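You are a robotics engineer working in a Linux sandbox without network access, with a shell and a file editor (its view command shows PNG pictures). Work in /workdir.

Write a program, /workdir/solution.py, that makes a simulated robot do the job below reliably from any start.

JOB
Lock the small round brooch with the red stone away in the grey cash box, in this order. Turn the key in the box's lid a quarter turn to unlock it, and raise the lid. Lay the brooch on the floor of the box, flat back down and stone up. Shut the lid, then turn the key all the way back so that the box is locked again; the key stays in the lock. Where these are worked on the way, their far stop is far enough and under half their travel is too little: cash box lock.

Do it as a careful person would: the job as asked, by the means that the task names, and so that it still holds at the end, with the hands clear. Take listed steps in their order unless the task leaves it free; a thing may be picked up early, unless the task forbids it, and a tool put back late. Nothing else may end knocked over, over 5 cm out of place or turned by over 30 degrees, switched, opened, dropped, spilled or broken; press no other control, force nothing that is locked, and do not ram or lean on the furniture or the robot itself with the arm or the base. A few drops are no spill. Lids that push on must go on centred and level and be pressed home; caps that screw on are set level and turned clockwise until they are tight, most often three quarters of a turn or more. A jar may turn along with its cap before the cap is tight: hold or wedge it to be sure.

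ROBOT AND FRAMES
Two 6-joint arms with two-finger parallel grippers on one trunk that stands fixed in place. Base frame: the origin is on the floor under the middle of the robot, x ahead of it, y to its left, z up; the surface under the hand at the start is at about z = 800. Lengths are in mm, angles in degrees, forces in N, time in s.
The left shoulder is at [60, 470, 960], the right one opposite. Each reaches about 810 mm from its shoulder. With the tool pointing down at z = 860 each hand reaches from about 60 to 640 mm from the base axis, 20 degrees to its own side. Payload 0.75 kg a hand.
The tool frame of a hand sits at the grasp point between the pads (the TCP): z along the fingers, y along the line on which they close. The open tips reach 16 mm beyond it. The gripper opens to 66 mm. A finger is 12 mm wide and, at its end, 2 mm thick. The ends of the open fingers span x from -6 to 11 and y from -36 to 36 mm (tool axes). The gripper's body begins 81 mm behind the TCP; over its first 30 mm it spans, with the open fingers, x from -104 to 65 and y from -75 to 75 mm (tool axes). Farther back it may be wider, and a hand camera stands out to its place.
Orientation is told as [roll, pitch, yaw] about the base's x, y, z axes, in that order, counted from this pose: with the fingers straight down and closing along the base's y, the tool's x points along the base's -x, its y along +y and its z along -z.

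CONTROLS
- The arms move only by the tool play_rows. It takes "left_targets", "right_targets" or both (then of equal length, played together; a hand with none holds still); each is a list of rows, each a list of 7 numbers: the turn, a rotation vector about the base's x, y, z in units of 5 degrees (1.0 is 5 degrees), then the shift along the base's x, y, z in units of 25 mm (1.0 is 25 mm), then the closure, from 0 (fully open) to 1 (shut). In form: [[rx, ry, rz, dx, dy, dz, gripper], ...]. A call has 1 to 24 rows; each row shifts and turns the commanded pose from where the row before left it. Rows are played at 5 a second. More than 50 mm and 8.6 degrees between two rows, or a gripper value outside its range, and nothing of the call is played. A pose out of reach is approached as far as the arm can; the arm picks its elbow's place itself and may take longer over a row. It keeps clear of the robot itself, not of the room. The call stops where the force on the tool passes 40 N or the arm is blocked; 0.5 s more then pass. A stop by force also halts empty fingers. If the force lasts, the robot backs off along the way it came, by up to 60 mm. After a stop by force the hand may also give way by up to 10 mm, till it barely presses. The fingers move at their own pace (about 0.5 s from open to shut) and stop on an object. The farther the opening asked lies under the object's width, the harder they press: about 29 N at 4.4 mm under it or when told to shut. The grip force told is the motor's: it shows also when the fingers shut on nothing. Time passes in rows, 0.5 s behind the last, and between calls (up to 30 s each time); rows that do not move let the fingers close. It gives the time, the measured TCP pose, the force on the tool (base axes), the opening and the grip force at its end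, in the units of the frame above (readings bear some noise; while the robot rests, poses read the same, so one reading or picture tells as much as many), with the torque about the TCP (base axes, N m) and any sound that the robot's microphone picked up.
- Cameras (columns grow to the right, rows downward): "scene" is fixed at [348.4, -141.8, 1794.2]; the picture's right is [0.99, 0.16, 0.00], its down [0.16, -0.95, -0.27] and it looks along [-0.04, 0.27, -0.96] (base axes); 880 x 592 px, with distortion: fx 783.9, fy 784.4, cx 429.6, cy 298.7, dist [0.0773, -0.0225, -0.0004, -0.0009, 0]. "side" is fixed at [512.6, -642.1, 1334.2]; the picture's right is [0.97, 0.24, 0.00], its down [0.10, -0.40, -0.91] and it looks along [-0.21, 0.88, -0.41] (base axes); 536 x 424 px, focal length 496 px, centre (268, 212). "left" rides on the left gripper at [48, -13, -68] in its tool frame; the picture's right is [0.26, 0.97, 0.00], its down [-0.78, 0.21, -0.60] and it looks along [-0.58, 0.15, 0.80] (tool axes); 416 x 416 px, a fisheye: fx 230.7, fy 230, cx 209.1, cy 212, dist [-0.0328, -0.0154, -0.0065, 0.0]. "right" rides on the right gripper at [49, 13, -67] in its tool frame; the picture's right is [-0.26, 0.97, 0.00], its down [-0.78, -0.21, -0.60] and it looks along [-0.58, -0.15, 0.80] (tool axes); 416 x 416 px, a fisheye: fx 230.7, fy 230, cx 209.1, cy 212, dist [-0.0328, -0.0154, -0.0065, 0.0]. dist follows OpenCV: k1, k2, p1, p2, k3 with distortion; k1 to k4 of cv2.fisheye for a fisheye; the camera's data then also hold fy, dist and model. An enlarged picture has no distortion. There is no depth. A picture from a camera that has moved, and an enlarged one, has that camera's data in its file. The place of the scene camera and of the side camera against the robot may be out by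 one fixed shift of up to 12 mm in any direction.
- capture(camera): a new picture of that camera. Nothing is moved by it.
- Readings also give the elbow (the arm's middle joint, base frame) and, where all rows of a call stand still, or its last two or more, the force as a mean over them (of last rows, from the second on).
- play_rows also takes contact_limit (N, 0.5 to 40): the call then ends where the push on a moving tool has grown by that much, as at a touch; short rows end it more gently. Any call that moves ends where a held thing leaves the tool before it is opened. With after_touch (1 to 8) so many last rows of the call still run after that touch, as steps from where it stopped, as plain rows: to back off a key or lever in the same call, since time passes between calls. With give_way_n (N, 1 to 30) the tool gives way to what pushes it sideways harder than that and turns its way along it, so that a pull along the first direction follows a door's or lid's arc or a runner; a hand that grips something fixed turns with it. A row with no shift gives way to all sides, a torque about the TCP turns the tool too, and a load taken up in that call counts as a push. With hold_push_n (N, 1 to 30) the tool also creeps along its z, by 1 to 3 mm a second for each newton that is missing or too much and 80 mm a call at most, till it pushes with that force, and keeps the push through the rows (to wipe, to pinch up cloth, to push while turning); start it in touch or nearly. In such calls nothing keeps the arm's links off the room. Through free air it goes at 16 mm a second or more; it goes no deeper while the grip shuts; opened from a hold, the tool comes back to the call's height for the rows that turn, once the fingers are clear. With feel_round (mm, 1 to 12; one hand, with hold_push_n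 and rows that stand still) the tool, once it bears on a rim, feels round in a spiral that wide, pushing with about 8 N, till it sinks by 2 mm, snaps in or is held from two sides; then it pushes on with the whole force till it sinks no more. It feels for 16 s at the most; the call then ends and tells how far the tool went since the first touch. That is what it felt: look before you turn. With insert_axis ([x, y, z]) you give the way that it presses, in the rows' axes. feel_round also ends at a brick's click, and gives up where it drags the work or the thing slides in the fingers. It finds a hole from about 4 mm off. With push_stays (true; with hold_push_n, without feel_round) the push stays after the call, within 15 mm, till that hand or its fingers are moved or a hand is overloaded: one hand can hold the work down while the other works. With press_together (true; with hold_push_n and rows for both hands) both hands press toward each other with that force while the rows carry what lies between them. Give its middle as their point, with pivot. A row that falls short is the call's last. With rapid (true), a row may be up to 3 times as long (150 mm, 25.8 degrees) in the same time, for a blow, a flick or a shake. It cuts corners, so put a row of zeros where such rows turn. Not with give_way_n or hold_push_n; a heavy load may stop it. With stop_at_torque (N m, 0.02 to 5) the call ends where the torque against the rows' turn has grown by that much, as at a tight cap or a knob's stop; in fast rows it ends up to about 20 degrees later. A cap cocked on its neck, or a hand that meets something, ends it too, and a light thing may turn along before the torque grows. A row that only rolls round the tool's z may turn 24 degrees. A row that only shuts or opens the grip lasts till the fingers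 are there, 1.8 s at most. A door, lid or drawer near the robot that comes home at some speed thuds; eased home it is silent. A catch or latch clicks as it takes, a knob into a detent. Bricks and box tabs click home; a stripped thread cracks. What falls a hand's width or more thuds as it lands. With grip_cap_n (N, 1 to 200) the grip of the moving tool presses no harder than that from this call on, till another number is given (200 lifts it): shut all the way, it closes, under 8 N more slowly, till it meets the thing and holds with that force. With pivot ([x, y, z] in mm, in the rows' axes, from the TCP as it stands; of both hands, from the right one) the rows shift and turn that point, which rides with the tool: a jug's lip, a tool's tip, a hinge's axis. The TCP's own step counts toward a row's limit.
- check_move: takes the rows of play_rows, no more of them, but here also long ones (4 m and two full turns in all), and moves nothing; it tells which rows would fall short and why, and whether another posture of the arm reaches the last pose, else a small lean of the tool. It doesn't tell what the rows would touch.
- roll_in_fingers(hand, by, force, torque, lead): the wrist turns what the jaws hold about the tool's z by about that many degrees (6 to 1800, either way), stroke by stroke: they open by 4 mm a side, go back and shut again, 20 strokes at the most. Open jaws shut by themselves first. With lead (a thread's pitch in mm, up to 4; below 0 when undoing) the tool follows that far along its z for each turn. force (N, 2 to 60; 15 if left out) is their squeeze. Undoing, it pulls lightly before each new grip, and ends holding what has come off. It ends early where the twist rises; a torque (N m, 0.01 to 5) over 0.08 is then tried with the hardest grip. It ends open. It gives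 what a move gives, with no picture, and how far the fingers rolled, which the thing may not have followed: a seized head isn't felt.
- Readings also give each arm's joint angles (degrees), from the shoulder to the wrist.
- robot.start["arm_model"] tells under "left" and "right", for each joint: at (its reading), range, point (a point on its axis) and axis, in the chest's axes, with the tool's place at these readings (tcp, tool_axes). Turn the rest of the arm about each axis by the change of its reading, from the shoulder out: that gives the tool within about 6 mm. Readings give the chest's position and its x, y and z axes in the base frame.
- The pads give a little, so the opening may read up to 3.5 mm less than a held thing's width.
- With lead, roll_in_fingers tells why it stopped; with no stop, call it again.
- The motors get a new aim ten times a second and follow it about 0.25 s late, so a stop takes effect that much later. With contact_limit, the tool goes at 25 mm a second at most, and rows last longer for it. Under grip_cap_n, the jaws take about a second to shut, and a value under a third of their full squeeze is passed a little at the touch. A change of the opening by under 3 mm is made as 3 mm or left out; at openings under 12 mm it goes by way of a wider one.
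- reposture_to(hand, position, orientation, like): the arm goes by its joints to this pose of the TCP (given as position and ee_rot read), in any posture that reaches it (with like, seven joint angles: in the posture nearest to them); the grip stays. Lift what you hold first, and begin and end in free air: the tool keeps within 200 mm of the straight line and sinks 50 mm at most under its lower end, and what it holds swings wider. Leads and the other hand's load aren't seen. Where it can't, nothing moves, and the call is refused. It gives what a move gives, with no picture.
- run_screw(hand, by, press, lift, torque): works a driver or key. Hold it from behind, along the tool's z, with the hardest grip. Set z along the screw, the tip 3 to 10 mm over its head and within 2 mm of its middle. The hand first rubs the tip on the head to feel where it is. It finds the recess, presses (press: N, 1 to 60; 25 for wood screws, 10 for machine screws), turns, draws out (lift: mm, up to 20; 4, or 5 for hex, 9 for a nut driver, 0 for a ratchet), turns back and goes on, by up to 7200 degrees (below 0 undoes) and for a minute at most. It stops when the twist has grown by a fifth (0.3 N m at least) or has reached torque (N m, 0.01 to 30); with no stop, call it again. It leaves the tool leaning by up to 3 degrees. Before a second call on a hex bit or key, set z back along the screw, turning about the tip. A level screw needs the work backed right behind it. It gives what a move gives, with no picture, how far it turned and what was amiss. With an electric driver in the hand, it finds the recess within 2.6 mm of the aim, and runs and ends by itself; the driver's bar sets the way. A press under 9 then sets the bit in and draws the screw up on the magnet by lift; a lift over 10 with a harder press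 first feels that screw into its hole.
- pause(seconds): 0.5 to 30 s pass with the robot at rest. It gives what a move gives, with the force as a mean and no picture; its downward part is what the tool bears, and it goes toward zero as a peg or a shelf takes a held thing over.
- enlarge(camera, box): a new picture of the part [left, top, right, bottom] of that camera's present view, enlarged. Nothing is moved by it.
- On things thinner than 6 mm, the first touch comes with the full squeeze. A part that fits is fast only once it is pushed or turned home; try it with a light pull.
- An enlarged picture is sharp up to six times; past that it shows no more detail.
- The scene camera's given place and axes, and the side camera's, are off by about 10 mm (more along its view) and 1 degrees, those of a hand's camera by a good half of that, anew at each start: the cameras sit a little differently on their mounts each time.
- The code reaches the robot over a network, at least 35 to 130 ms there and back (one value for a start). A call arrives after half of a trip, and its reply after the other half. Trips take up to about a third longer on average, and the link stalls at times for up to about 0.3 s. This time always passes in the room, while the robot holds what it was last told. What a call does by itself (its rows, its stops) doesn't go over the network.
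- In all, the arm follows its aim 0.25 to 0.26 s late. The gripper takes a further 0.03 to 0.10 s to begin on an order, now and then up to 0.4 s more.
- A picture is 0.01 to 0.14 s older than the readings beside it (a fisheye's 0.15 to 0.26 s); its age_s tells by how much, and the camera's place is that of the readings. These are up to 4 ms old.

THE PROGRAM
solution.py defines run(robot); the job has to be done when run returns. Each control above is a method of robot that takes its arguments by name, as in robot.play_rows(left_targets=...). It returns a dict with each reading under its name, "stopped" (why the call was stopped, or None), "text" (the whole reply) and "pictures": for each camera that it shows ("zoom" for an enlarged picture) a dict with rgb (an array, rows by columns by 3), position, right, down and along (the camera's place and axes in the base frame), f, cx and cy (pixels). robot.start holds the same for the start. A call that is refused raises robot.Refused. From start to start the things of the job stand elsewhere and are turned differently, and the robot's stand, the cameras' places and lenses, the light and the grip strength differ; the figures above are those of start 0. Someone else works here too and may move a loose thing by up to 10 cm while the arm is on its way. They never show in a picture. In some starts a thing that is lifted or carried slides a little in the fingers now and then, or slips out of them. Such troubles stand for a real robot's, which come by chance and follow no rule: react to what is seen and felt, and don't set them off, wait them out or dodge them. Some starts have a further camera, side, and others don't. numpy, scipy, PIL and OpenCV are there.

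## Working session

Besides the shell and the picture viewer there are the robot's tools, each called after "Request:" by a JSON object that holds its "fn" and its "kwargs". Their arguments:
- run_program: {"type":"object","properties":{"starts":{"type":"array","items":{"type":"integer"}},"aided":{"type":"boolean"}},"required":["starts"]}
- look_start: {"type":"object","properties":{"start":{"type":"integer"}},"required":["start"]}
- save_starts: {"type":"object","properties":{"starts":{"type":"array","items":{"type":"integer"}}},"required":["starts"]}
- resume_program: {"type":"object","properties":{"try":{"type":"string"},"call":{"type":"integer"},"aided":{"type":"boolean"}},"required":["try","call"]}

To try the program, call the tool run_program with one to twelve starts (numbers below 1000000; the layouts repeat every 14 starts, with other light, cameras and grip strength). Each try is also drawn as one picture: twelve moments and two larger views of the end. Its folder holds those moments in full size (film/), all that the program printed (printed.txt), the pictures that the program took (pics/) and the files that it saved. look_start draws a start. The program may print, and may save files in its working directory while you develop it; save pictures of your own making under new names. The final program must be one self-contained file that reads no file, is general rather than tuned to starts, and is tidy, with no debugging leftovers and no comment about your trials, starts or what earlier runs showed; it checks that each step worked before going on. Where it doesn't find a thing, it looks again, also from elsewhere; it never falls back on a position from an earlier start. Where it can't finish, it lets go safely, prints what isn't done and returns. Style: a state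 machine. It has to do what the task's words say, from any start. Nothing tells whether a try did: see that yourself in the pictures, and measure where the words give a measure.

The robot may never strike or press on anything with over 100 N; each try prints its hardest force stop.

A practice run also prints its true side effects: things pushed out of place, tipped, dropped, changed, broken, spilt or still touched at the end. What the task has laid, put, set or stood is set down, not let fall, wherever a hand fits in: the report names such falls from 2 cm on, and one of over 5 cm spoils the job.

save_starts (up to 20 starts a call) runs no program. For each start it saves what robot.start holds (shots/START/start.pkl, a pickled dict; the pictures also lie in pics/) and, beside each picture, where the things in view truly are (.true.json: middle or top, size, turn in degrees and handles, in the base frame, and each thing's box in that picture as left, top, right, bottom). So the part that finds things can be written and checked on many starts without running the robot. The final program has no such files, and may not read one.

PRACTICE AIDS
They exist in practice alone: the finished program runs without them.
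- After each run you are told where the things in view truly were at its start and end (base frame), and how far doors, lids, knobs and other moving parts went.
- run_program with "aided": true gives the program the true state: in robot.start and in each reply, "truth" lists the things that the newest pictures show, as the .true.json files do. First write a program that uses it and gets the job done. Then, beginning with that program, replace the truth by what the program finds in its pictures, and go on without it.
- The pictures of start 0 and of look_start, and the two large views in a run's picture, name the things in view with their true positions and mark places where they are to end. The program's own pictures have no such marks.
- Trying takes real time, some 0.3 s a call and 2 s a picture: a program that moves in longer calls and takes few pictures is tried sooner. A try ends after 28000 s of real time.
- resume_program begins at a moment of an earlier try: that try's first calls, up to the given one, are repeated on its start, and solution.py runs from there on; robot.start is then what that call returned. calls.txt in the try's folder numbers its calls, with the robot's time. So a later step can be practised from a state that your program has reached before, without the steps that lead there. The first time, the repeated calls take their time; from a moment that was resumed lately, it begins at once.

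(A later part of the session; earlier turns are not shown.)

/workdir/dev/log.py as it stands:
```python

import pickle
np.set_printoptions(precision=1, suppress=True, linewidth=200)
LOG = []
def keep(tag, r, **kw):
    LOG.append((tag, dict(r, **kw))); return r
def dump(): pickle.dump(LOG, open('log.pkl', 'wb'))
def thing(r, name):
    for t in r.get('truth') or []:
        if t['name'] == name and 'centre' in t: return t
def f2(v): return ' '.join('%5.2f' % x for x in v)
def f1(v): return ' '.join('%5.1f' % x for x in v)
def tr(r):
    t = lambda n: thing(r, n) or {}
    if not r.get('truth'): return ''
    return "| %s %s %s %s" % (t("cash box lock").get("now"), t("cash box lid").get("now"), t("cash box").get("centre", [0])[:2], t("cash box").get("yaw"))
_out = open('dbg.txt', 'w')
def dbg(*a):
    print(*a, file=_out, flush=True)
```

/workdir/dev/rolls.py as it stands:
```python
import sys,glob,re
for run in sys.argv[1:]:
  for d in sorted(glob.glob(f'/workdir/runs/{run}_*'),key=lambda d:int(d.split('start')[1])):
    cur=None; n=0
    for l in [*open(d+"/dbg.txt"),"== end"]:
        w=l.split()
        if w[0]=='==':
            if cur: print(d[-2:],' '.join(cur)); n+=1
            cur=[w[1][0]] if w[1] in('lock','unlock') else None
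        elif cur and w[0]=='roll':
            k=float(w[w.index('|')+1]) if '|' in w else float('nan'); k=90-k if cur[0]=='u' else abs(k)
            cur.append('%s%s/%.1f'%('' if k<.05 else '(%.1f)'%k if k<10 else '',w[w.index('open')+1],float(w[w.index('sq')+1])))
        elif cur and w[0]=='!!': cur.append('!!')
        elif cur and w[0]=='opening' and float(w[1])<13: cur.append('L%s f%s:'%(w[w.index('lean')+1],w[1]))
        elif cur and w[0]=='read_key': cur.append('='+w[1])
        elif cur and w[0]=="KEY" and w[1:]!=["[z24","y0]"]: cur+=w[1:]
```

Request:
{"fn": "run_program", "kwargs": {"starts": [44,49,52,54], "aided": true}}

```text
start 44: the program ran to its end; ended at 232 s after 193 calls; force stops 0; side effects: none; picture: runs/030_start44/film.png
truly, at the start (base frame, mm): cash box lock middle [495.0, 72.0, 877.0], turned to -0.0 degrees (shut 0.0, open 90.0); cash box lid middle [548.0, 72.0, 878.0], turned to -0.0 degrees (shut 0.0, open 100.0); brooch middle [388.0, 10.0, 806.0], turned -134.0 degrees; cash box key middle [495.0, 72.0, 901.0], turned 90.0 degrees; moisture meter switch middle [450.0, 345.0, 833.0], slid to 0.0 (shut 0.0, open 22.0); stuffed envelope middle [450.0, -198.0, 812.0], turned -90.0 degrees; moisture meter middle [469.0, 304.0, 812.0], turned -70.0 degrees; stuffed envelope middle [450.0, -198.0, 804.0], turned -90.0 degrees; cash box middle [550.0, 72.0, 830.0], turned -90.0 degrees
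truly, at the end (base frame, mm): cash box lock middle [495.0, 71.0, 877.0], turned to -0.0 degrees (shut 0.0, open 90.0); cash box lid middle [549.0, 71.0, 878.0], turned to -0.0 degrees (shut 0.0, open 100.0); brooch middle [388.0, 10.0, 806.0], turned -134.0 degrees; cash box key middle [495.0, 71.0, 901.0], turned 90.0 degrees; cash box middle [550.0, 71.0, 830.0], turned -90.0 degrees; moisture meter middle [469.0, 304.0, 812.0], turned -70.0 degrees; moisture meter switch middle [450.0, 345.0, 833.0], slid to 0.0 (shut 0.0, open 22.0); stuffed envelope middle [450.0, -198.0, 812.0], turned -90.0 degrees; stuffed envelope middle [450.0, -198.0, 804.0], turned -90.0 degrees; stored box middle [730.0, 452.0, 950.0], turned 90.0 degrees
truly, parts that move: cash box lock turns from 0 (shut) to 90 (open) degrees: -0 at the start, -0 to 90 on the way, -0 at the end; cash box lid turns from 0 (shut) to 100 (open) degrees: -0 at the start, -0 to -0 on the way, -0 at the end; moisture meter switch slides from 0 (shut) to 22 (open) mm: 0 at the start, 0 to 0 on the way, 0 at the end

start 49: the program ran to its end; ended at 216 s after 175 calls; force stops 0; side effects: none; picture: runs/030_start49/film.png
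truly, at the start (base frame, mm): cash box lock middle [445.0, -150.0, 877.0], turned to -0.0 degrees (shut 0.0, open 90.0); cash box lid middle [498.0, -150.0, 878.0], turned to -0.0 degrees (shut 0.0, open 100.0); brooch middle [329.0, -102.0, 806.0], turned 168.0 degrees; cash box key middle [445.0, -150.0, 901.0], turned 90.0 degrees; stuffed envelope middle [400.0, -420.0, 812.0], turned -90.0 degrees; stuffed envelope middle [400.0, -420.0, 804.0], turned -90.0 degrees; cash box middle [500.0, -150.0, 830.0], turned -90.0 degrees; stored box middle [680.0, 230.0, 950.0], turned 90.0 degrees
truly, at the end (base frame, mm): cash box lock middle [445.0, -150.0, 877.0], turned to -0.0 degrees (shut 0.0, open 90.0); cash box lid middle [498.0, -150.0, 878.0], turned to -0.0 degrees (shut 0.0, open 100.0); brooch middle [329.0, -102.0, 806.0], turned 168.0 degrees; cash box key middle [445.0, -150.0, 901.0], turned 90.0 degrees; cash box middle [500.0, -150.0, 830.0], turned -90.0 degrees; moisture meter middle [419.0, 82.0, 812.0], turned -70.0 degrees; moisture meter switch middle [400.0, 123.0, 833.0], slid to 0.0 (shut 0.0, open 22.0); stuffed envelope middle [400.0, -420.0, 812.0], turned -90.0 degrees; stuffed envelope middle [400.0, -420.0, 804.0], turned -90.0 degrees; stored box middle [680.0, 230.0, 950.0], turned 90.0 degrees; duster middle [697.0, -448.0, 801.0], its own corners [[792.0, -535.0, 801.0], [785.0, -358.0, 801.0], [608.0, -363.0, 801.0], [614.0, -540.0, 801.0]], 100% lying open; stored box middle [680.0, 230.0, 850.0], turned -90.0 degrees
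truly, parts that move: cash box lock turns from 0 (shut) to 90 (open) degrees: -0 at the start, -0 to 90 on the way, -0 at the end; cash box lid turns from 0 (shut) to 100 (open) degrees: -0 at the start, -0 to -0 on the way, -0 at the end; moisture meter switch slides from 0 (shut) to 22 (open) mm: 0 at the start, 0 to 0 on the way, 0 at the end

start 52: the program ran to its end; ended at 256 s after 208 calls; force stops 0; side effects: none; picture: runs/030_start52/film.png
truly, at the start (base frame, mm): cash box lock middle [491.0, 20.0, 877.0], turned to 0.0 degrees (shut 0.0, open 90.0); cash box lid middle [544.0, 20.0, 878.0], turned to -0.0 degrees (shut 0.0, open 100.0); brooch middle [331.0, -62.0, 806.0], turned 84.0 degrees; cash box key middle [491.0, 20.0, 901.0], turned 90.0 degrees; stuffed envelope middle [446.0, -250.0, 812.0], turned -90.0 degrees; moisture meter switch middle [446.0, 293.0, 833.0], slid to 0.0 (shut 0.0, open 22.0); stuffed envelope middle [446.0, -250.0, 804.0], turned -90.0 degrees; moisture meter middle [465.0, 252.0, 812.0], turned -70.0 degrees; cash box middle [546.0, 20.0, 830.0], turned -90.0 degrees
truly, at the end (base frame, mm): cash box lock middle [490.0, 21.0, 877.0], turned to -0.0 degrees (shut 0.0, open 90.0); cash box lid middle [543.0, 21.0, 878.0], turned to -0.0 degrees (shut 0.0, open 100.0); brooch middle [331.0, -62.0, 806.0], turned 84.0 degrees; cash box key middle [490.0, 21.0, 901.0], turned 90.0 degrees; cash box middle [545.0, 21.0, 830.0], turned -90.0 degrees; moisture meter middle [465.0, 252.0, 812.0], turned -70.0 degrees; moisture meter switch middle [446.0, 293.0, 833.0], slid to 0.0 (shut 0.0, open 22.0); stuffed envelope middle [446.0, -250.0, 812.0], turned -90.0 degrees; stuffed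 envelope middle [446.0, -250.0, 804.0], turned -90.0 degrees; stored box middle [726.0, 400.0, 950.0], turned 90.0 degrees; duster middle [697.0, -398.0, 801.0], its own corners [[792.0, -485.0, 801.0], [785.0, -308.0, 801.0], [608.0, -313.0, 801.0], [614.0, -490.0, 801.0]], 100% lying open
truly, parts that move: cash box lock turns from 0 (shut) to 90 (open) degrees: 0 at the start, 0 to 90 on the way, -0 at the end; cash box lid turns from 0 (shut) to 100 (open) degrees: -0 at the start, -0 to 0.4 on the way, -0 at the end; moisture meter switch slides from 0 (shut) to 22 (open) mm: 0 at the start, 0 to 0 on the way, 0 at the end

start 54: the program ran to its end; ended at 235 s after 183 calls; force stops 0; side effects: none; picture: runs/030_start54/film.png
truly, at the start (base frame, mm): cash box lock middle [495.0, 55.0, 877.0], turned to -0.0 degrees (shut 0.0, open 90.0); cash box lid middle [548.0, 55.0, 878.0], turned to -0.0 degrees (shut 0.0, open 100.0); brooch middle [402.0, -19.0, 806.0], turned 148.0 degrees; cash box key middle [495.0, 55.0, 901.0], turned 90.0 degrees; moisture meter switch middle [450.0, 328.0, 833.0], slid to 0.0 (shut 0.0, open 22.0); moisture meter middle [469.0, 287.0, 812.0], turned -70.0 degrees; stuffed envelope middle [450.0, -215.0, 812.0], turned -90.0 degrees; stuffed envelope middle [450.0, -215.0, 804.0], turned -90.0 degrees; cash box middle [550.0, 55.0, 830.0], turned -90.0 degrees
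truly, at the end (base frame, mm): cash box lock middle [493.0, 56.0, 877.0], turned to -0.0 degrees (shut 0.0, open 90.0); cash box lid middle [546.0, 56.0, 878.0], turned to -0.0 degrees (shut 0.0, open 100.0); brooch middle [402.0, -19.0, 806.0], turned 148.0 degrees; cash box key middle [493.0, 56.0, 901.0], turned 90.0 degrees; cash box middle [548.0, 56.0, 830.0], turned -90.0 degrees; moisture meter middle [469.0, 287.0, 812.0], turned -70.0 degrees; moisture meter switch middle [450.0, 328.0, 833.0], slid to 0.0 (shut 0.0, open 22.0); stuffed envelope middle [450.0, -215.0, 812.0], turned -90.0 degrees; stuffed envelope middle [450.0, -215.0, 804.0], turned -90.0 degrees; stored box middle [730.0, 435.0, 950.0], turned 90.0 degrees
truly, parts that move: cash box lock turns from 0 (shut) to 90 (open) degrees: -0 at the start, -0 to 90 on the way, -0 at the end; cash box lid turns from 0 (shut) to 100 (open) degrees: -0 at the start, -0 to 0.4 on the way, -0 at the end; moisture meter switch slides from 0 (shut) to 22 (open) mm: 0 at the start, 0 to 0 on the way, 0 at the end
```

```bash
cd /workdir; python3 dev/rolls.py 030
```

```text
44 u L8 f7.9: L8 f8.9: 8.3/1.2 8.3/2.1 8.6/2.0 (9.0)8.3/1.4 =90.0
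44 l L7 f7.9: L7 f7.9: 7.4/1.1 7.4/1.1 7.4/1.3 (4.9)7.4/2.0 =1.2
44 u L8 f7.9: L8 f7.9: 7.7/1.6 7.4/1.7 7.4/2.0 (4.4)7.4/0.8 =89.7
44 l L8 f7.9: L8 f7.9: 7.7/2.4 7.7/1.1 7.7/1.1 (5.3)7.7/1.5 =0.3
44 u L8 f7.9: L8 f9.9: 9.3/2.4 9.3/1.0 9.0/1.5 9.3/1.6 =89.2
44 l L8 f7.9: L8 f8.9: 9.0/2.2 8.6/2.1 8.6/1.3 (7.7)8.6/1.0 =0.0
44 u L9 f8.1: L9 f9.5: 9.3/1.5 9.6/2.6 9.6/2.5 (9.8)9.0/1.5 =89.9
44 l L9 f8.1: L9 f8.3: 8.0/1.9 7.7/1.8 7.7/1.8 (4.6)7.7/1.3 =1.0
49 u L1 f7.0: L1 f6.9: 6.5/1.6 6.5/1.7 6.8/2.0 (4.9)6.5/1.8 =89.9
49 l L0 f7.0: L0 f8.9: 8.2/0.5 8.5/1.9 8.5/1.6 8.5/1.0 =-0.8
49 u L0 f7.0: L0 f7.1: 6.8/1.8 7.0/2.4 7.0/2.1 (6.4)6.8/2.6 =89.8
49 l L0 f7.0: L0 f8.1: 7.8/1.5 7.8/1.8 7.8/1.4 (9.4)7.8/2.3 =-6.5
49 u L1 f7.0: L1 f7.7: 7.2/1.2 7.2/2.1 7.5/1.8 (7.8)7.5/1.7 =89.7
49 l L1 f7.0: L1 f7.7: 7.2/1.5 7.5/2.2 7.5/2.3 (9.2)7.5/1.7 =-0.6
49 u L0 f7.0: L0 f8.7: 8.0/1.1 8.2/1.3 8.2/1.2 8.2/1.6 =89.9
49 l L0 f7.0: L0 f6.9: 6.8/1.8 6.8/1.6 6.8/2.2 (6.4)6.8/2.3 =-2.0
52 u L16 f9.6: L15 f11.0: 11.3/0.8 10.9/0.8 11.3/2.2 11.3/1.5 =89.4
52 l L16 f9.6: L16 f10.7: 10.5/1.9 10.1/2.2 10.1/2.0 10.1/1.6 =2.0
52 u L16 f9.6: L16 f9.9: 9.4/1.7 9.4/1.3 9.4/0.8 (6.6)9.4/0.7 =90.5
52 l L15 f9.4: L15 f9.5: 9.0/1.3 9.4/2.1 9.0/1.5 (5.9)9.0/1.1 =0.8
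52 u L14 f9.4: L14 f9.5: 9.0/1.4 9.0/2.1 9.0/1.1 (7.9)9.0/2.2 =91.4
52 l L15 f9.4: L15 f10.7: 10.1/1.4 10.1/1.1 10.1/1.3 (8.9)10.1/1.1 =1.6
52 u L15 f9.4: L15 f10.7: 10.5/1.4 10.5/2.0 10.5/1.6 10.5/1.2 =90.9
52 l L15 f9.4: L15 f9.5: 9.4/1.3 9.4/1.8 9.4/2.0 (6.3)9.4/1.5 =1.4
54 u L10 f8.3: L10 f8.9: 8.7/1.5 8.7/1.2 8.6/1.6 (7.5)8.4/1.6 =90.0
54 l L10 f8.3: L10 f9.9: 9.5/0.9 9.6/1.1 9.5/1.5 9.5/0.6 =1.0
54 u L10 f8.3: L10 f9.8: 9.3/1.1 9.5/1.5 9.3/1.2 (9.0)9.1/0.7 =90.0
54 l L10 f8.3: L10 f8.3: 8.0/1.8 7.9/1.4 8.0/1.6 (4.9)7.7/0.8 =1.3
54 u L10 f8.3: L10 f8.3: 8.1/2.0 7.9/1.3 8.0/1.6 (4.8)7.9/1.3 =90.0
54 l L10 f8.3: L10 f8.3: 8.0/1.6 8.0/2.3 7.9/1.4 (6.1)7.9/1.6 =2.1
54 u L10 f8.3: L10 f8.4: 8.2/2.4 8.1/1.6 8.1/1.7 (6.3)8.1/1.3 =90.8
54 l L10 f8.3: L10 f10.1: 9.7/1.1 9.8/1.8 9.6/0.9 (9.5)9.3/0.8 =0.8
```

```bash
cd /workdir; ls; ls src dev; wc -l src/*.py; cp -r src dev/src_030; cat dev/mkd.sh; cat dev/wrap.py
```

```text
dev
pics
runs
shots
solution.py
src
start0
dev:
D.pkl
base.py
boxmv.py
e1.py
e10.py
e11.py
e12.py
e2.py
e3.py
e4.py
e5.py
e6.py
e7.py
e8.py
e9.py
log.py
m.png
mk.sh
mkd.sh
mont.py
off.py
pre.py
rolls.py
scenes_a.png
scenes_b.png
scenes_c.png
src_018
src_022
sub.py
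sum.py
t1.py
t10.py
t11.py
t12.py
t13.py
t14.py
t15.py
t16.py
t2.py
t3.py
t4.py
t5.py
t6.py
t7.py
t8.py
t9.py
truths.py
wrap.py
x1.py
x2.py
x3.py

src:
00_head.py
10_arm.py
20_camera.py
22_edges.py
24_fingers.py
26_box.py
28_scene.py
30_hand.py
40_paths.py
50_job.py
   80 src/00_head.py
  132 src/10_arm.py
   55 src/20_camera.py
   85 src/22_edges.py
   48 src/24_fingers.py
  111 src/26_box.py
   99 src/28_scene.py
  132 src/30_hand.py
  134 src/40_paths.py
  368 src/50_job.py
 1244 total
#!/bin/sh
cd /workdir; cat src/*.py dev/log.py dev/wrap.py $1 > solution.py; python3 -c "import ast;ast.parse(open('solution.py').read())"
def show(P,S,M,mask=None,k=1.5,gamma=.8):
    im=cv2.resize((255*(P.rgb/255)**gamma).astype(np.uint8),None,fx=k,fy=k,interpolation=cv2.INTER_CUBIC)
    px=P.project(apply(inverse(S.pose@M),S.outline.pieces(S.lid,S.key)[:,0]))
    for pts,col in ((px[S.fit.found],(0,255,0)),(px[S.fit.seen&~S.fit.found],(255,0,0))):
        for p in pts:
            if np.isfinite(p).all(): cv2.circle(im,(int(((p[0]+.5)*k-.5)*16),int(((p[1]+.5)*k-.5)*16)),12,col,-1,cv2.LINE_AA,4)
    return im
_sight_box = sight_box; _last = {'all': []}; _n = [0]
def sight_box(picture, mount, *a, **k):
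    S = _sight_box(picture, mount, *a, **k); _last['all'].append((S, a)); return S
_look = Hand.look
def look(self, view, *a, **k):
    before = self.pose; _last['all'] = []; r = _look(self, view, *a, **k); _n[0] += 1
    S, a = max(_last['all'], key=lambda x: x[0].share + (x[0].lid == r))
    cv2.imwrite('look%03d.jpg' % _n[0], show(view[0], S, self.mount)[..., ::-1])
    hook = 'hook ' + f1(apply(inverse(lid_frame(S.lid)) @ self.pose, [FINGER_MIDDLE, -self.sign * self.arm.opening / 2, TIP])) if 10 < S.lid < 50 else ''
    dbg('  look%03d' % _n[0], 'BAD' if r is None else 'ok ', S.fit.found.sum(), '%.2f' % S.share, 'at', f1(self.pose[:3, 3]), 'innov', f1(difference(S.pose, before)[:3]), 'lid %.1f' % S.lid, hook, tr(self.arm.reply))
    LOG.append(dict(n=_n[0], data=view[0].data, mount=self.mount, expected=a[0], spread=a[1], opening=self.arm.opening, pose=self.pose, q=self.arm.joints, state=_last.get('state'), truth=self.arm.reply.get('truth'), side=self.arm.side))
    return r
Hand.look = look
_note = Arm.note
def note(self, reply):
    self.reply = reply; self.force = reply[self.side + '_wrist_force']
    odd = [reply.get('stopped'), reply.get('heard')] + [k for k in reply if 'reach' in k]
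    if any(odd): dbg('  !!', reply['clock'], [str(x)[:75] for x in odd], 'F', f1(self.force))
    _note(self, reply)
Arm.note = note
_pinit = Picture.__init__
def pinit(self, data): _pinit(self, data); self.data = data
Picture.__init__ = pinit
import functools
def _wrap(name):
    f = getattr(Job, name)
    @functools.wraps(f)
    def g(self, *a, **k):
        _last['state'] = name; _last['job'] = self
        dbg('==', name, self.hand.arm.reply['clock'] if self.hand else '')
        try: return f(self, *a, **k)
        except Stopped: raise
        except Exception as e: dbg('  SETBACK', e); raise
    setattr(Job, name, g)
for _name in 'locate survey change_hands unlock lock raise_lid seek_brooch turn_brooch_over pick_brooch lay_brooch shut_lid recover finish give_up'.split():
    if hasattr(Job, _name): _wrap(_name)
def _truebrooch():
    r = _last['job'].hand.arm.reply; b, c = thing(r, 'brooch'), thing(r, 'cash box')
    return f1(turn([0, 0, -90 - c['yaw']]) @ (vec(*b['centre']) - c['centre']) + [0, 0, 30]) if b and c else ''
_fb = find_brooch
def find_brooch(*a, **k):
    r = _fb(*a, **k); dbg('  brooch', r, 'true', _truebrooch()); return r
_pg = plan_grasp
def plan_grasp(hand, place, clutter, *a, **k):
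    r = _pg(hand, place, clutter, *a, **k); dbg('  plan', r, 'clutter', len(clutter)); return r
_rk = read_key
def read_key(*a, **k):
    r = _rk(*a, **k); dbg('  read_key', r and round(r, 1)); return r
_so = Arm.set_opening
def set_opening(self, o, *a, **k):
    r = _so(self, o, *a, **k); H = _last['job'].hand
    dbg('  opening %.1f ->' % o, self.opening, 'sq', self.squeeze, 'tips', f1(apply(H.pose, [FINGER_MIDDLE, 0, TIP])), 'lean %.0f' % np.degrees(np.arccos(-H.pose[2, 2])), 'q', ' '.join('%.0f' % x for x in self.joints)); return r
Arm.set_opening = set_opening
_bw = Hand.nudge
def nudge(self, shift, spin=0):
    _bw(self, shift, spin)
    if abs(spin) > 2.6: dbg('  roll %.0f' % spin, 'bow', f1(apply(inverse(self.pose), BOW)), 'open', self.arm.opening, 'sq', self.arm.squeeze, tr(self.arm.reply))
Hand.nudge = nudge
def run(robot):
    try: Job(robot).run()
    finally: dump()
_trace = open('trace.txt', 'w'); _play = Arm.play
def play(self, commands, *a, **k):
    try: _play(self, commands, *a, **k)
    finally:
        H = _last['job'].hand
        print('%5.1f' % self.reply['clock'], _last['state'][:6], 'n%d' % len(commands), 'lead', f1((self.command_joints - self.joints)[:5]), 'q3 %.0f' % self.joints[2], 'tips', f1(apply(H.pose, [0, 0, TIP])), 'F', ' '.join('%.0f' % x for x in self.force), file=_trace, flush=True)
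Arm.play = play
```

```bash
cd /workdir; cat src/00_head.py src/10_arm.py src/20_camera.py src/22_edges.py src/24_fingers.py
```

```text
"""Lock the brooch away in the cash box: unlock, raise the lid, lay the brooch in, shut, lock.

Lengths are in mm and angles in degrees. A pose is a 4x4 matrix. The box frame has its
origin on the table under the middle of the box, x toward the hinge and z up.
"""
from collections import namedtuple
from itertools import cycle, product

import cv2
import numpy as np
from scipy.spatial.transform import Rotation


# ---------------------------------------------------------------- geometry

def vec(*values):
    return np.array(values, float)


def unit(v):
    return v / np.linalg.norm(v, axis=-1, keepdims=True)


def turn(rotation_vector):
    return cv2.Rodrigues(np.radians(np.asarray(rotation_vector, float)))[0]


def rotvec(matrix):
    return Rotation.from_matrix(matrix).as_rotvec(degrees=True)


def pose(position=(0, 0, 0), axes=np.eye(3)):
    result = np.eye(4)
    result[:3, :3], result[:3, 3] = axes, position
    return result


def inverse(frame):
    return pose(-frame[:3, :3].T @ frame[:3, 3], frame[:3, :3].T)


def apply(frame, points):
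    return np.asarray(points, float) @ frame[:3, :3].T + frame[:3, 3]


def shifted(frame, shift):
    return pose(frame[:3, 3] + shift, frame[:3, :3])


def difference(to, start):
    """The shift and the turn (six numbers, outer axes) that lead from one pose to another."""
    return np.r_[to[:3, 3] - start[:3, 3], rotvec(to[:3, :3] @ start[:3, :3].T)]


def nudged(frame, change):
    return pose(frame[:3, 3] + change[:3], turn(change[3:6]) @ frame[:3, :3])


def between(start, to, mm, degrees):
    """Evenly spaced poses after `start` up to `to`, at most so far apart."""
    change = difference(to, start)
    count = int(max(np.linalg.norm(change[:3]) / mm, np.linalg.norm(change[3:]) / degrees)) + 1
    return [nudged(start, change * (i + 1) / count) for i in range(count)]


FINGERS_DOWN = np.diag([-1.0, 1.0, -1.0])


def aim(heading, dip, spin=0.0):
    """Tool axes with the fingers pointing along `heading`, `dip` below the level."""
    return turn([0, 0, heading]) @ turn([0, dip - 90, 0]) @ FINGERS_DOWN @ turn([0, 0, spin])


class Setback(Exception):
    """A step did not work out."""


class Stopped(Setback):
    """The robot broke off a move."""


# ---------------------------------------------------------------- arms

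FULL_OPENING = 66.0
BROOCH_GRIP, FULL_GRIP = 20, 200    # caps on the squeeze, in N
TIP = 16.0                  # the fingertips lie this far beyond the TCP
STRAIGHTEST_ELBOW = 29.5    # the controller does not stretch the arm further
EASY_ELBOW = 38.0           # from here on, friction no longer reads as a large force
LEAD_UP = vec(0.15, -0.3, -0.1, 0.2, 0.3, 0.3)          # first guesses of how far the command must lead
LEAD_DOWN = vec(-0.2, -2.4, -1.0, -0.2, -0.2, -0.3)     # a joint whose angle grows, and one whose angle falls


class Chain:
    """Kinematics of one arm, from the model that the robot supplies."""

    def __init__(self, model, chest):
        self.used = [i for i, (low, high) in enumerate(model["range"]) if high > low]
        self.at = np.array(model["at"])[self.used]
        self.range = np.array(model["range"])[self.used]
        self.points = apply(chest, model["point"])[self.used]
        self.axes = unit(np.array(model["axis"])[self.used]) @ chest[:3, :3].T
        self.tool = chest @ pose(model["tcp"], turn(rotvec(np.array(model["tool_axes"]).T)))
        self.shoulder = self.points[1]

    def forward(self, joints):
        """The tool's pose and its Jacobian (per degree)."""
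        frame, points, axes = np.eye(4), [], []
        for point, axis, angle in zip(self.points, self.axes, joints - self.at):
            rotation = turn(axis * angle)
            points.append(apply(frame, point))
            axes.append(frame[:3, :3] @ axis)
            frame = frame @ pose(point - rotation @ point, rotation)
        tool = frame @ self.tool
        return tool, np.hstack([np.radians(np.cross(axes, tool[:3, 3] - points)), axes]).T

    def solve(self, target, joints):
        """The joint angles nearest to `joints` that give the pose, or come closest to it."""
        weight = vec(1, 1, 1, 3, 3, 3)
        low, high = self.range.T.copy()
        low[2] = STRAIGHTEST_ELBOW - 10
        for _ in range(40):
            tool, jacobian = self.forward(joints)
            jacobian = jacobian * weight[:, None]
            step = np.linalg.solve(jacobian.T @ jacobian + 0.01 * np.eye(6),
                                   jacobian.T @ (difference(target, tool) * weight))
            size = np.abs(step).max()
            joints = np.clip(joints + step * 20 / max(size, 20), low, high)
            if size < 0.01:
                break
        return joints


class Arm:
    """One arm, moved by its joint readings.

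    Friction lets each joint stop short of its command, so the command leads each joint
    in the way that it is going, by the lag last seen in that direction.
    """

    def __init__(self, robot, side):
        self.robot, self.side = robot, side
        self.sign = 1.0 if side == "left" else -1.0
        chest = pose(robot.start["chest position"], np.array(robot.start["chest axes"]).T)
        self.chain = Chain(robot.start["arm_model"][side], chest)
        self.lead_up, self.lead_down, self.way = LEAD_UP, LEAD_DOWN, np.zeros(6)
        self.note(robot.start)
        self.closure = 0.0
        self.command, self.command_joints, self.command_known = self.read, self.joints, False

    def note(self, reply):
        self.reply = reply
        angles = Rotation.from_euler("xyz", reply[self.side + "_ee_rot"], degrees=True)
        self.read = pose(reply[self.side + "_position"], angles.as_matrix() @ FINGERS_DOWN)
        self.joints = self.chain.solve(self.read, np.array(reply[self.side + "_joint angles"])[self.chain.used])
        self.opening = reply[self.side + "_opening"]
        self.squeeze = reply[self.side + "_grasp_force"]
        if reply.get("stopped"):
            self.command, self.command_joints, self.command_known = self.read, self.joints, False
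            raise Stopped(reply["stopped"])

    def reposture(self, joints):
        """Go to a posture through free air. This also makes the commanded pose known."""
        target = self.chain.forward(joints)[0]
        angles = Rotation.from_matrix(target[:3, :3] @ FINGERS_DOWN).as_euler("xyz", degrees=True)
        seven = np.zeros(7)
        seven[self.chain.used] = joints
        self.note(self.robot.reposture_to(hand=self.side, position=target[:3, 3].tolist(),
                                          orientation=angles.tolist(), like=seven.tolist()))
        self.command, self.command_joints, self.command_known = target, joints, True

    def play(self, commands, opening=None, **options):
        """Send joint commands as rows."""
        if opening is not None:
            self.closure = float(np.clip(1 - opening / FULL_OPENING, 0, 1))
        rows = []
        for joints in commands:
            joints = np.clip(joints, self.chain.range[:, 0] + 3, self.chain.range[:, 1] - 3)
            joints[2] = max(joints[2], STRAIGHTEST_ELBOW)
            for command in between(self.command, self.chain.forward(joints)[0], 45, 8):
                change = difference(command, self.command)
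                rows.append([*(change[3:] / 5).tolist(), *(change[:3] / 25).tolist(), self.closure])
                self.command = command
            self.command_joints = joints
        for first in range(0, len(rows), 24):
            self.note(self.robot.play_rows(**{self.side + "_targets": rows[first:first + 24]}, **options))

    def follow(self, postures, **options):
        """Go through closely spaced postures, one a row."""
        anchor, lead = self.joints, self.command_joints - self.joints
        self.way = np.zeros(6)
        commands = []
        for joints in postures:
            moving = np.abs(joints - anchor) > 0.05
            self.way = np.where(moving, np.sign(joints - anchor), self.way)
            anchor = np.where(moving, joints, anchor)
            commands.append(joints + np.select([self.way > 0, self.way < 0], [self.lead_up, self.lead_down], lead))
        self.play(commands, **options)

    def learn_lag(self):
        """After a move through free air: remember how far each joint stayed behind."""
        way = self.way * self.command_known
        lead, room = self.command_joints - self.joints, 0.3 * (LEAD_UP - LEAD_DOWN) + 0.4
        self.lead_up = np.where(way > 0, np.clip(lead, LEAD_UP - room, LEAD_UP + room), self.lead_up)
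        self.lead_down = np.where(way < 0, np.clip(lead, LEAD_DOWN - room, LEAD_DOWN + room), self.lead_down)

    def ease(self):
        """Take the lead off the two shoulder joints, so that they don't creep on."""
        middle = (LEAD_UP + LEAD_DOWN + self.lead_up + self.lead_down) / 4
        self.play([np.r_[(self.joints + middle)[:2], self.command_joints[2:]]] * 2)

    def set_opening(self, opening, rows=2, **options):
        self.play([self.command_joints] * rows, opening, **options)

# ---------------------------------------------------------------- pictures

class Picture:
    """A camera's picture with its lens. `frame` is the camera's pose as the robot tells it."""

    def __init__(self, data):
        self.rgb = np.asarray(data["rgb"], np.float32)
        self.frame = pose(data["position"], turn(rotvec(np.array([data["right"], data["down"], data["along"]]).T)))
        self.focal = vec(data["f"], data.get("fy", data["f"]))
        self.centre = vec(data["cx"], data["cy"]) - 0.5
        self.fisheye = data.get("model") == "fisheye"
        self.dist = np.array(data.get("dist", np.zeros(5)), float)
        self.size = vec(*self.rgb.shape[1::-1])
        logs = np.log(cv2.GaussianBlur(self.rgb, (0, 0), 0.8) + 8)
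        self.light = logs.mean(axis=2)
        self.warmth = logs[..., 0] - logs[..., 2]
        self.redness = logs[..., 0] - logs[..., 1]

    def project(self, points):
        """Pixels of points given in the camera's axes; NaN where the lens can't show them."""
        points = np.asarray(points, float)
        across = np.maximum(np.linalg.norm(points[..., :2], axis=-1), 1e-9)
        angle = np.arctan2(across, points[..., 2])
        k = self.dist
        if self.fisheye:
            radius = angle * np.polyval([k[3], k[2], k[1], k[0], 1], angle ** 2)
        else:
            radius = np.tan(angle) * np.polyval([k[4], k[1], k[0], 1], np.tan(angle) ** 2)
        radius = np.where(angle < (1.2 if self.fisheye else 1.0), radius, np.nan)
        return self.centre + self.focal * points[..., :2] * (radius / across)[..., None]

    def rays(self, pixels):
        """Unit directions of pixels in the camera's axes."""
        flat = ((np.asarray(pixels, float) - self.centre) / self.focal).reshape(-1, 1, 2)
        undistort = cv2.fisheye.undistortPoints if self.fisheye else cv2.undistortPoints
        flat = undistort(flat, np.eye(3), self.dist).reshape(np.shape(pixels))
        return unit(np.concatenate([flat, np.ones_like(flat[..., :1])], axis=-1))

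    def shows(self, pixels, margin, hidden=None):
        inside = ((pixels >= margin) & (pixels <= self.size - 1 - margin)).all(axis=-1)
        if self.fisheye:
            inside &= np.linalg.norm(pixels - self.centre, axis=-1) < 0.96 * self.focal[0] - margin
        return inside if hidden is None else inside & (sample(hidden, pixels) == 0)


def capture(robot, camera):
    return Picture(robot.capture(camera=camera)["pictures"][camera])


def sample(image, pixels):
    flat = np.nan_to_num(pixels, nan=-9).astype(np.float32).reshape(-1, pixels.shape[-2], 2)
    values = cv2.remap(image, flat, None, cv2.INTER_LINEAR, borderMode=cv2.BORDER_REPLICATE)
    return values.reshape(pixels.shape[:-1] + image.shape[2:])



def strokes(start, end, spacing):
    """Short pieces (n, 2, 3) along a straight edge: a point, and one a little further on."""
    start, end = np.asarray(start, float), np.asarray(end, float)
    count = max(2, round(np.linalg.norm(end - start) / spacing))
    points = start + np.outer((np.arange(count) + 0.5) / count, end - start)
    return np.stack([points, points + 0.3 * unit(end - start)], axis=1)


def ring_strokes(frame, radius, count):
    """The same along a circle about the z of `frame`."""
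    angles = np.linspace(0, 2 * np.pi, count, endpoint=False)[:, None] + [0, 0.02]
    return apply(frame, radius * np.stack([np.cos(angles), np.sin(angles), 0 * angles], axis=-1))


def stroke_pixels(picture, pieces):
    """Where pieces of edge lie in the picture, and their normals there (to the left of their way)."""
    ends = picture.project(pieces)
    along = unit(ends[..., 1, :] - ends[..., 0, :] + 1e-9)
    return ends[..., 0, :], along[..., ::-1] * [1, -1]


def edge_strength(picture, pixels, normals, offsets, sided):
    """How sharply light and colour change across each piece, at these offsets from it.

    For a `sided` piece, only a change toward more light on the normal's side counts.
    """
    spots = pixels[:, None] + offsets[:, None] * normals[:, None]
    along = normals[:, None, ::-1] * [1, -1]
    before, after = (sum(sample(picture.rgb, spots + side * normals[:, None] + slide * along)
                         for slide in (-1.5, 0, 1.5)) / 3 for side in (-1.2, 1.2))
    mean, change = (before + after) / 2, after - before
    level = mean.mean(axis=2) + 15
    light = change.mean(axis=2) / level
    colour = (change - light[..., None] * mean) @ vec(2, 0, -2) / level
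    return np.where(sided[:, None], np.maximum(light, 0), np.hypot(light, colour))


def match_edges(picture, pixels, normals, reach, sided):
    """For each piece, the offset of the likeliest edge within `reach` pixels, and its strength."""
    offsets = np.arange(-reach - 1, reach + 1.01, 0.5)
    strength = edge_strength(picture, pixels, normals, offsets, sided)
    before, middle, after = strength[:, :-2], strength[:, 1:-1], strength[:, 2:]
    peaks = np.where((middle >= before) & (middle > after), middle, 0)
    best = np.argmax(np.minimum(peaks, 0.35) * np.exp(-(offsets[1:-1] / reach) ** 2), axis=1)
    at = np.arange(len(pixels)), best
    fine = 0.25 * (after[at] - before[at]) / (2 * middle[at] - before[at] - after[at] + 1e-6)
    return offsets[1:-1][best] + np.clip(fine, -0.5, 0.5), peaks[at]


Fit = namedtuple("Fit", "state seen found certainty")


def fit_edges(picture, place, sided, state, spread, reaches, hidden=None, rounding=0.0):
    """Adjust `state` until the edge pieces `place(state)` lie on edges of the picture.

    `spread` is how far each number of the state is expected to lie from zero, `rounding` how far
    an edge may lie from its piece. The result tells which pieces are in view, which lie on an
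    edge, and the picture's information matrix.
    """
    state = np.array(state, float)
    for reach in reaches:
        pieces = place(state)
        pixels, normals = stroke_pixels(picture, pieces)
        seen = picture.shows(pixels, 4, hidden) & np.isfinite(normals).all(axis=1)
        if seen.sum() < 4:
            return Fit(state, seen, np.zeros_like(seen), np.zeros((len(state),) * 2))
        pixels, normals = pixels[seen], normals[seen]
        offsets, strength = match_edges(picture, pixels, normals, reach, sided[seen])
        slopes = np.nan_to_num([((picture.project(place(state + 0.01 * step)[seen, 0]) - pixels) * normals).sum(axis=1)
                                for step in np.eye(len(state))]).T / 0.01
        slack = np.hypot(1, rounding * picture.focal[0] / np.linalg.norm(pieces[seen, 0], axis=1))
        offsets, slopes = offsets / slack, slopes / slack[:, None]
        trust = np.clip((strength - 0.04) / 0.12, 0, 1)
        step = np.zeros(len(state))
        for tolerance in np.geomspace(reach, max(reach / 6, 0.7), 6):
            weights = trust / (1 + ((offsets - slopes @ step) / tolerance) ** 2) ** 2 / (1 + tolerance) ** 2
            certainty = slopes.T * weights @ slopes
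            step = np.linalg.solve(certainty + np.diag(spread ** -2.0),
                                   slopes.T @ (weights * offsets) - state / spread ** 2)
        state += step
    found = seen.copy()
    found[seen] = (np.abs(offsets - slopes @ step) < 1.2) & (strength > 0.07)
    return Fit(state, seen, found, certainty)

# ---------------------------------------------------------------- the hand in its own camera

FINGER_MIDDLE = 3.5         # the fingers sit this far along the tool's x from the wrist's roll axis
# Places on a finger: across it from its middle, outward from the gap, and the tool's z.
FINGER_OUTLINE = [((12.1, 18.2, -20), (4.75, 2.15, 16), 3.0), ((4, 0.1, 16), (-4, 0.1, 16), 1.3),
                  ((-4.75, 0.1, 16), (-18.1, 3.9, -20), 3.0), ((-18.1, 3.9, -20), (-28.1, 6.7, -48), 3.0)]
FINGER_WEDGE = [(x * side, out, z) for side in (-1, 1)
                for x, out, z in [(5, 0, 16), (5, 2.2, 16), (15, 25, -36), (24, 5.5, -36)]]
FINGER_ROOT = [(x * side, out, z) for side in (-1, 1)
               for x, out, z in [(24, 5.5, -36), (15, 28, -34), (16, 38, -42), (16, 40, -85), (34, 7, -85), (32, 7, -56)]]


def on_finger(places, side, opening):
    return (np.array(places, float) + [FINGER_MIDDLE, opening / 2, 0]) * [1, side, 1]


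def finger_strokes(opening):
    """The fingers' outline, directed so that the pictured normals point outward."""
    return np.concatenate([strokes(*on_finger([start, end], side, opening)[::-side], spacing)
                           for side in (-1, 1) for start, end, spacing in FINGER_OUTLINE])


def finger_mask(picture, mount, opening):
    mask = np.zeros(picture.light.shape, np.uint8)
    for side in (-1, 1):
        for part in (FINGER_WEDGE, FINGER_ROOT):
            corners = on_finger(part, side, opening)
            points = corners[:, None, None] + np.linspace(0, 1, 9)[:, None] * (corners - corners[:, None])[:, :, None]
            pixels = picture.project(apply(inverse(mount), points.reshape(-1, 3)))
            pixels = pixels[np.isfinite(pixels[:, 0])].round().astype(np.int32)
            if len(pixels) > 2:
                cv2.fillConvexPoly(mask, cv2.convexHull(pixels), 1)
    return cv2.dilate(mask, np.ones((7, 7), np.uint8)).astype(np.float32)


def find_mount(picture, told, opening):
    """Where the camera truly sits on the hand, from the outline of the dark fingers; or None."""
    outline = apply(inverse(told), finger_strokes(opening))
    sideways = np.arange(-13, 13.1)
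    shifts = np.stack(np.meshgrid(sideways, sideways, np.arange(-28, 28.1, 2)), axis=-1).reshape(-1, 3)
    normals = stroke_pixels(picture, outline[::2])[1]
    pixels = picture.project(outline[::2, 0] - shifts[:, None])
    contrast = sample(picture.light, pixels + 2.5 * normals) - sample(picture.light, pixels - 2.5 * normals)
    state = np.r_[shifts[np.argmax(np.clip(contrast, -0.3, 0.7).mean(axis=1))], 0, 0, 0]
    fit = fit_edges(picture, lambda s: apply(inverse(nudged(np.eye(4), s)), outline), np.zeros(len(outline), bool),
                    state, vec(5, 5, 10, 0.3, 0.3, 0.3), (6, 4, 3, 2))
    return told @ nudged(np.eye(4), fit.state) if fit.found.sum() > 0.75 * max(fit.seen.sum(), 60) else None
```

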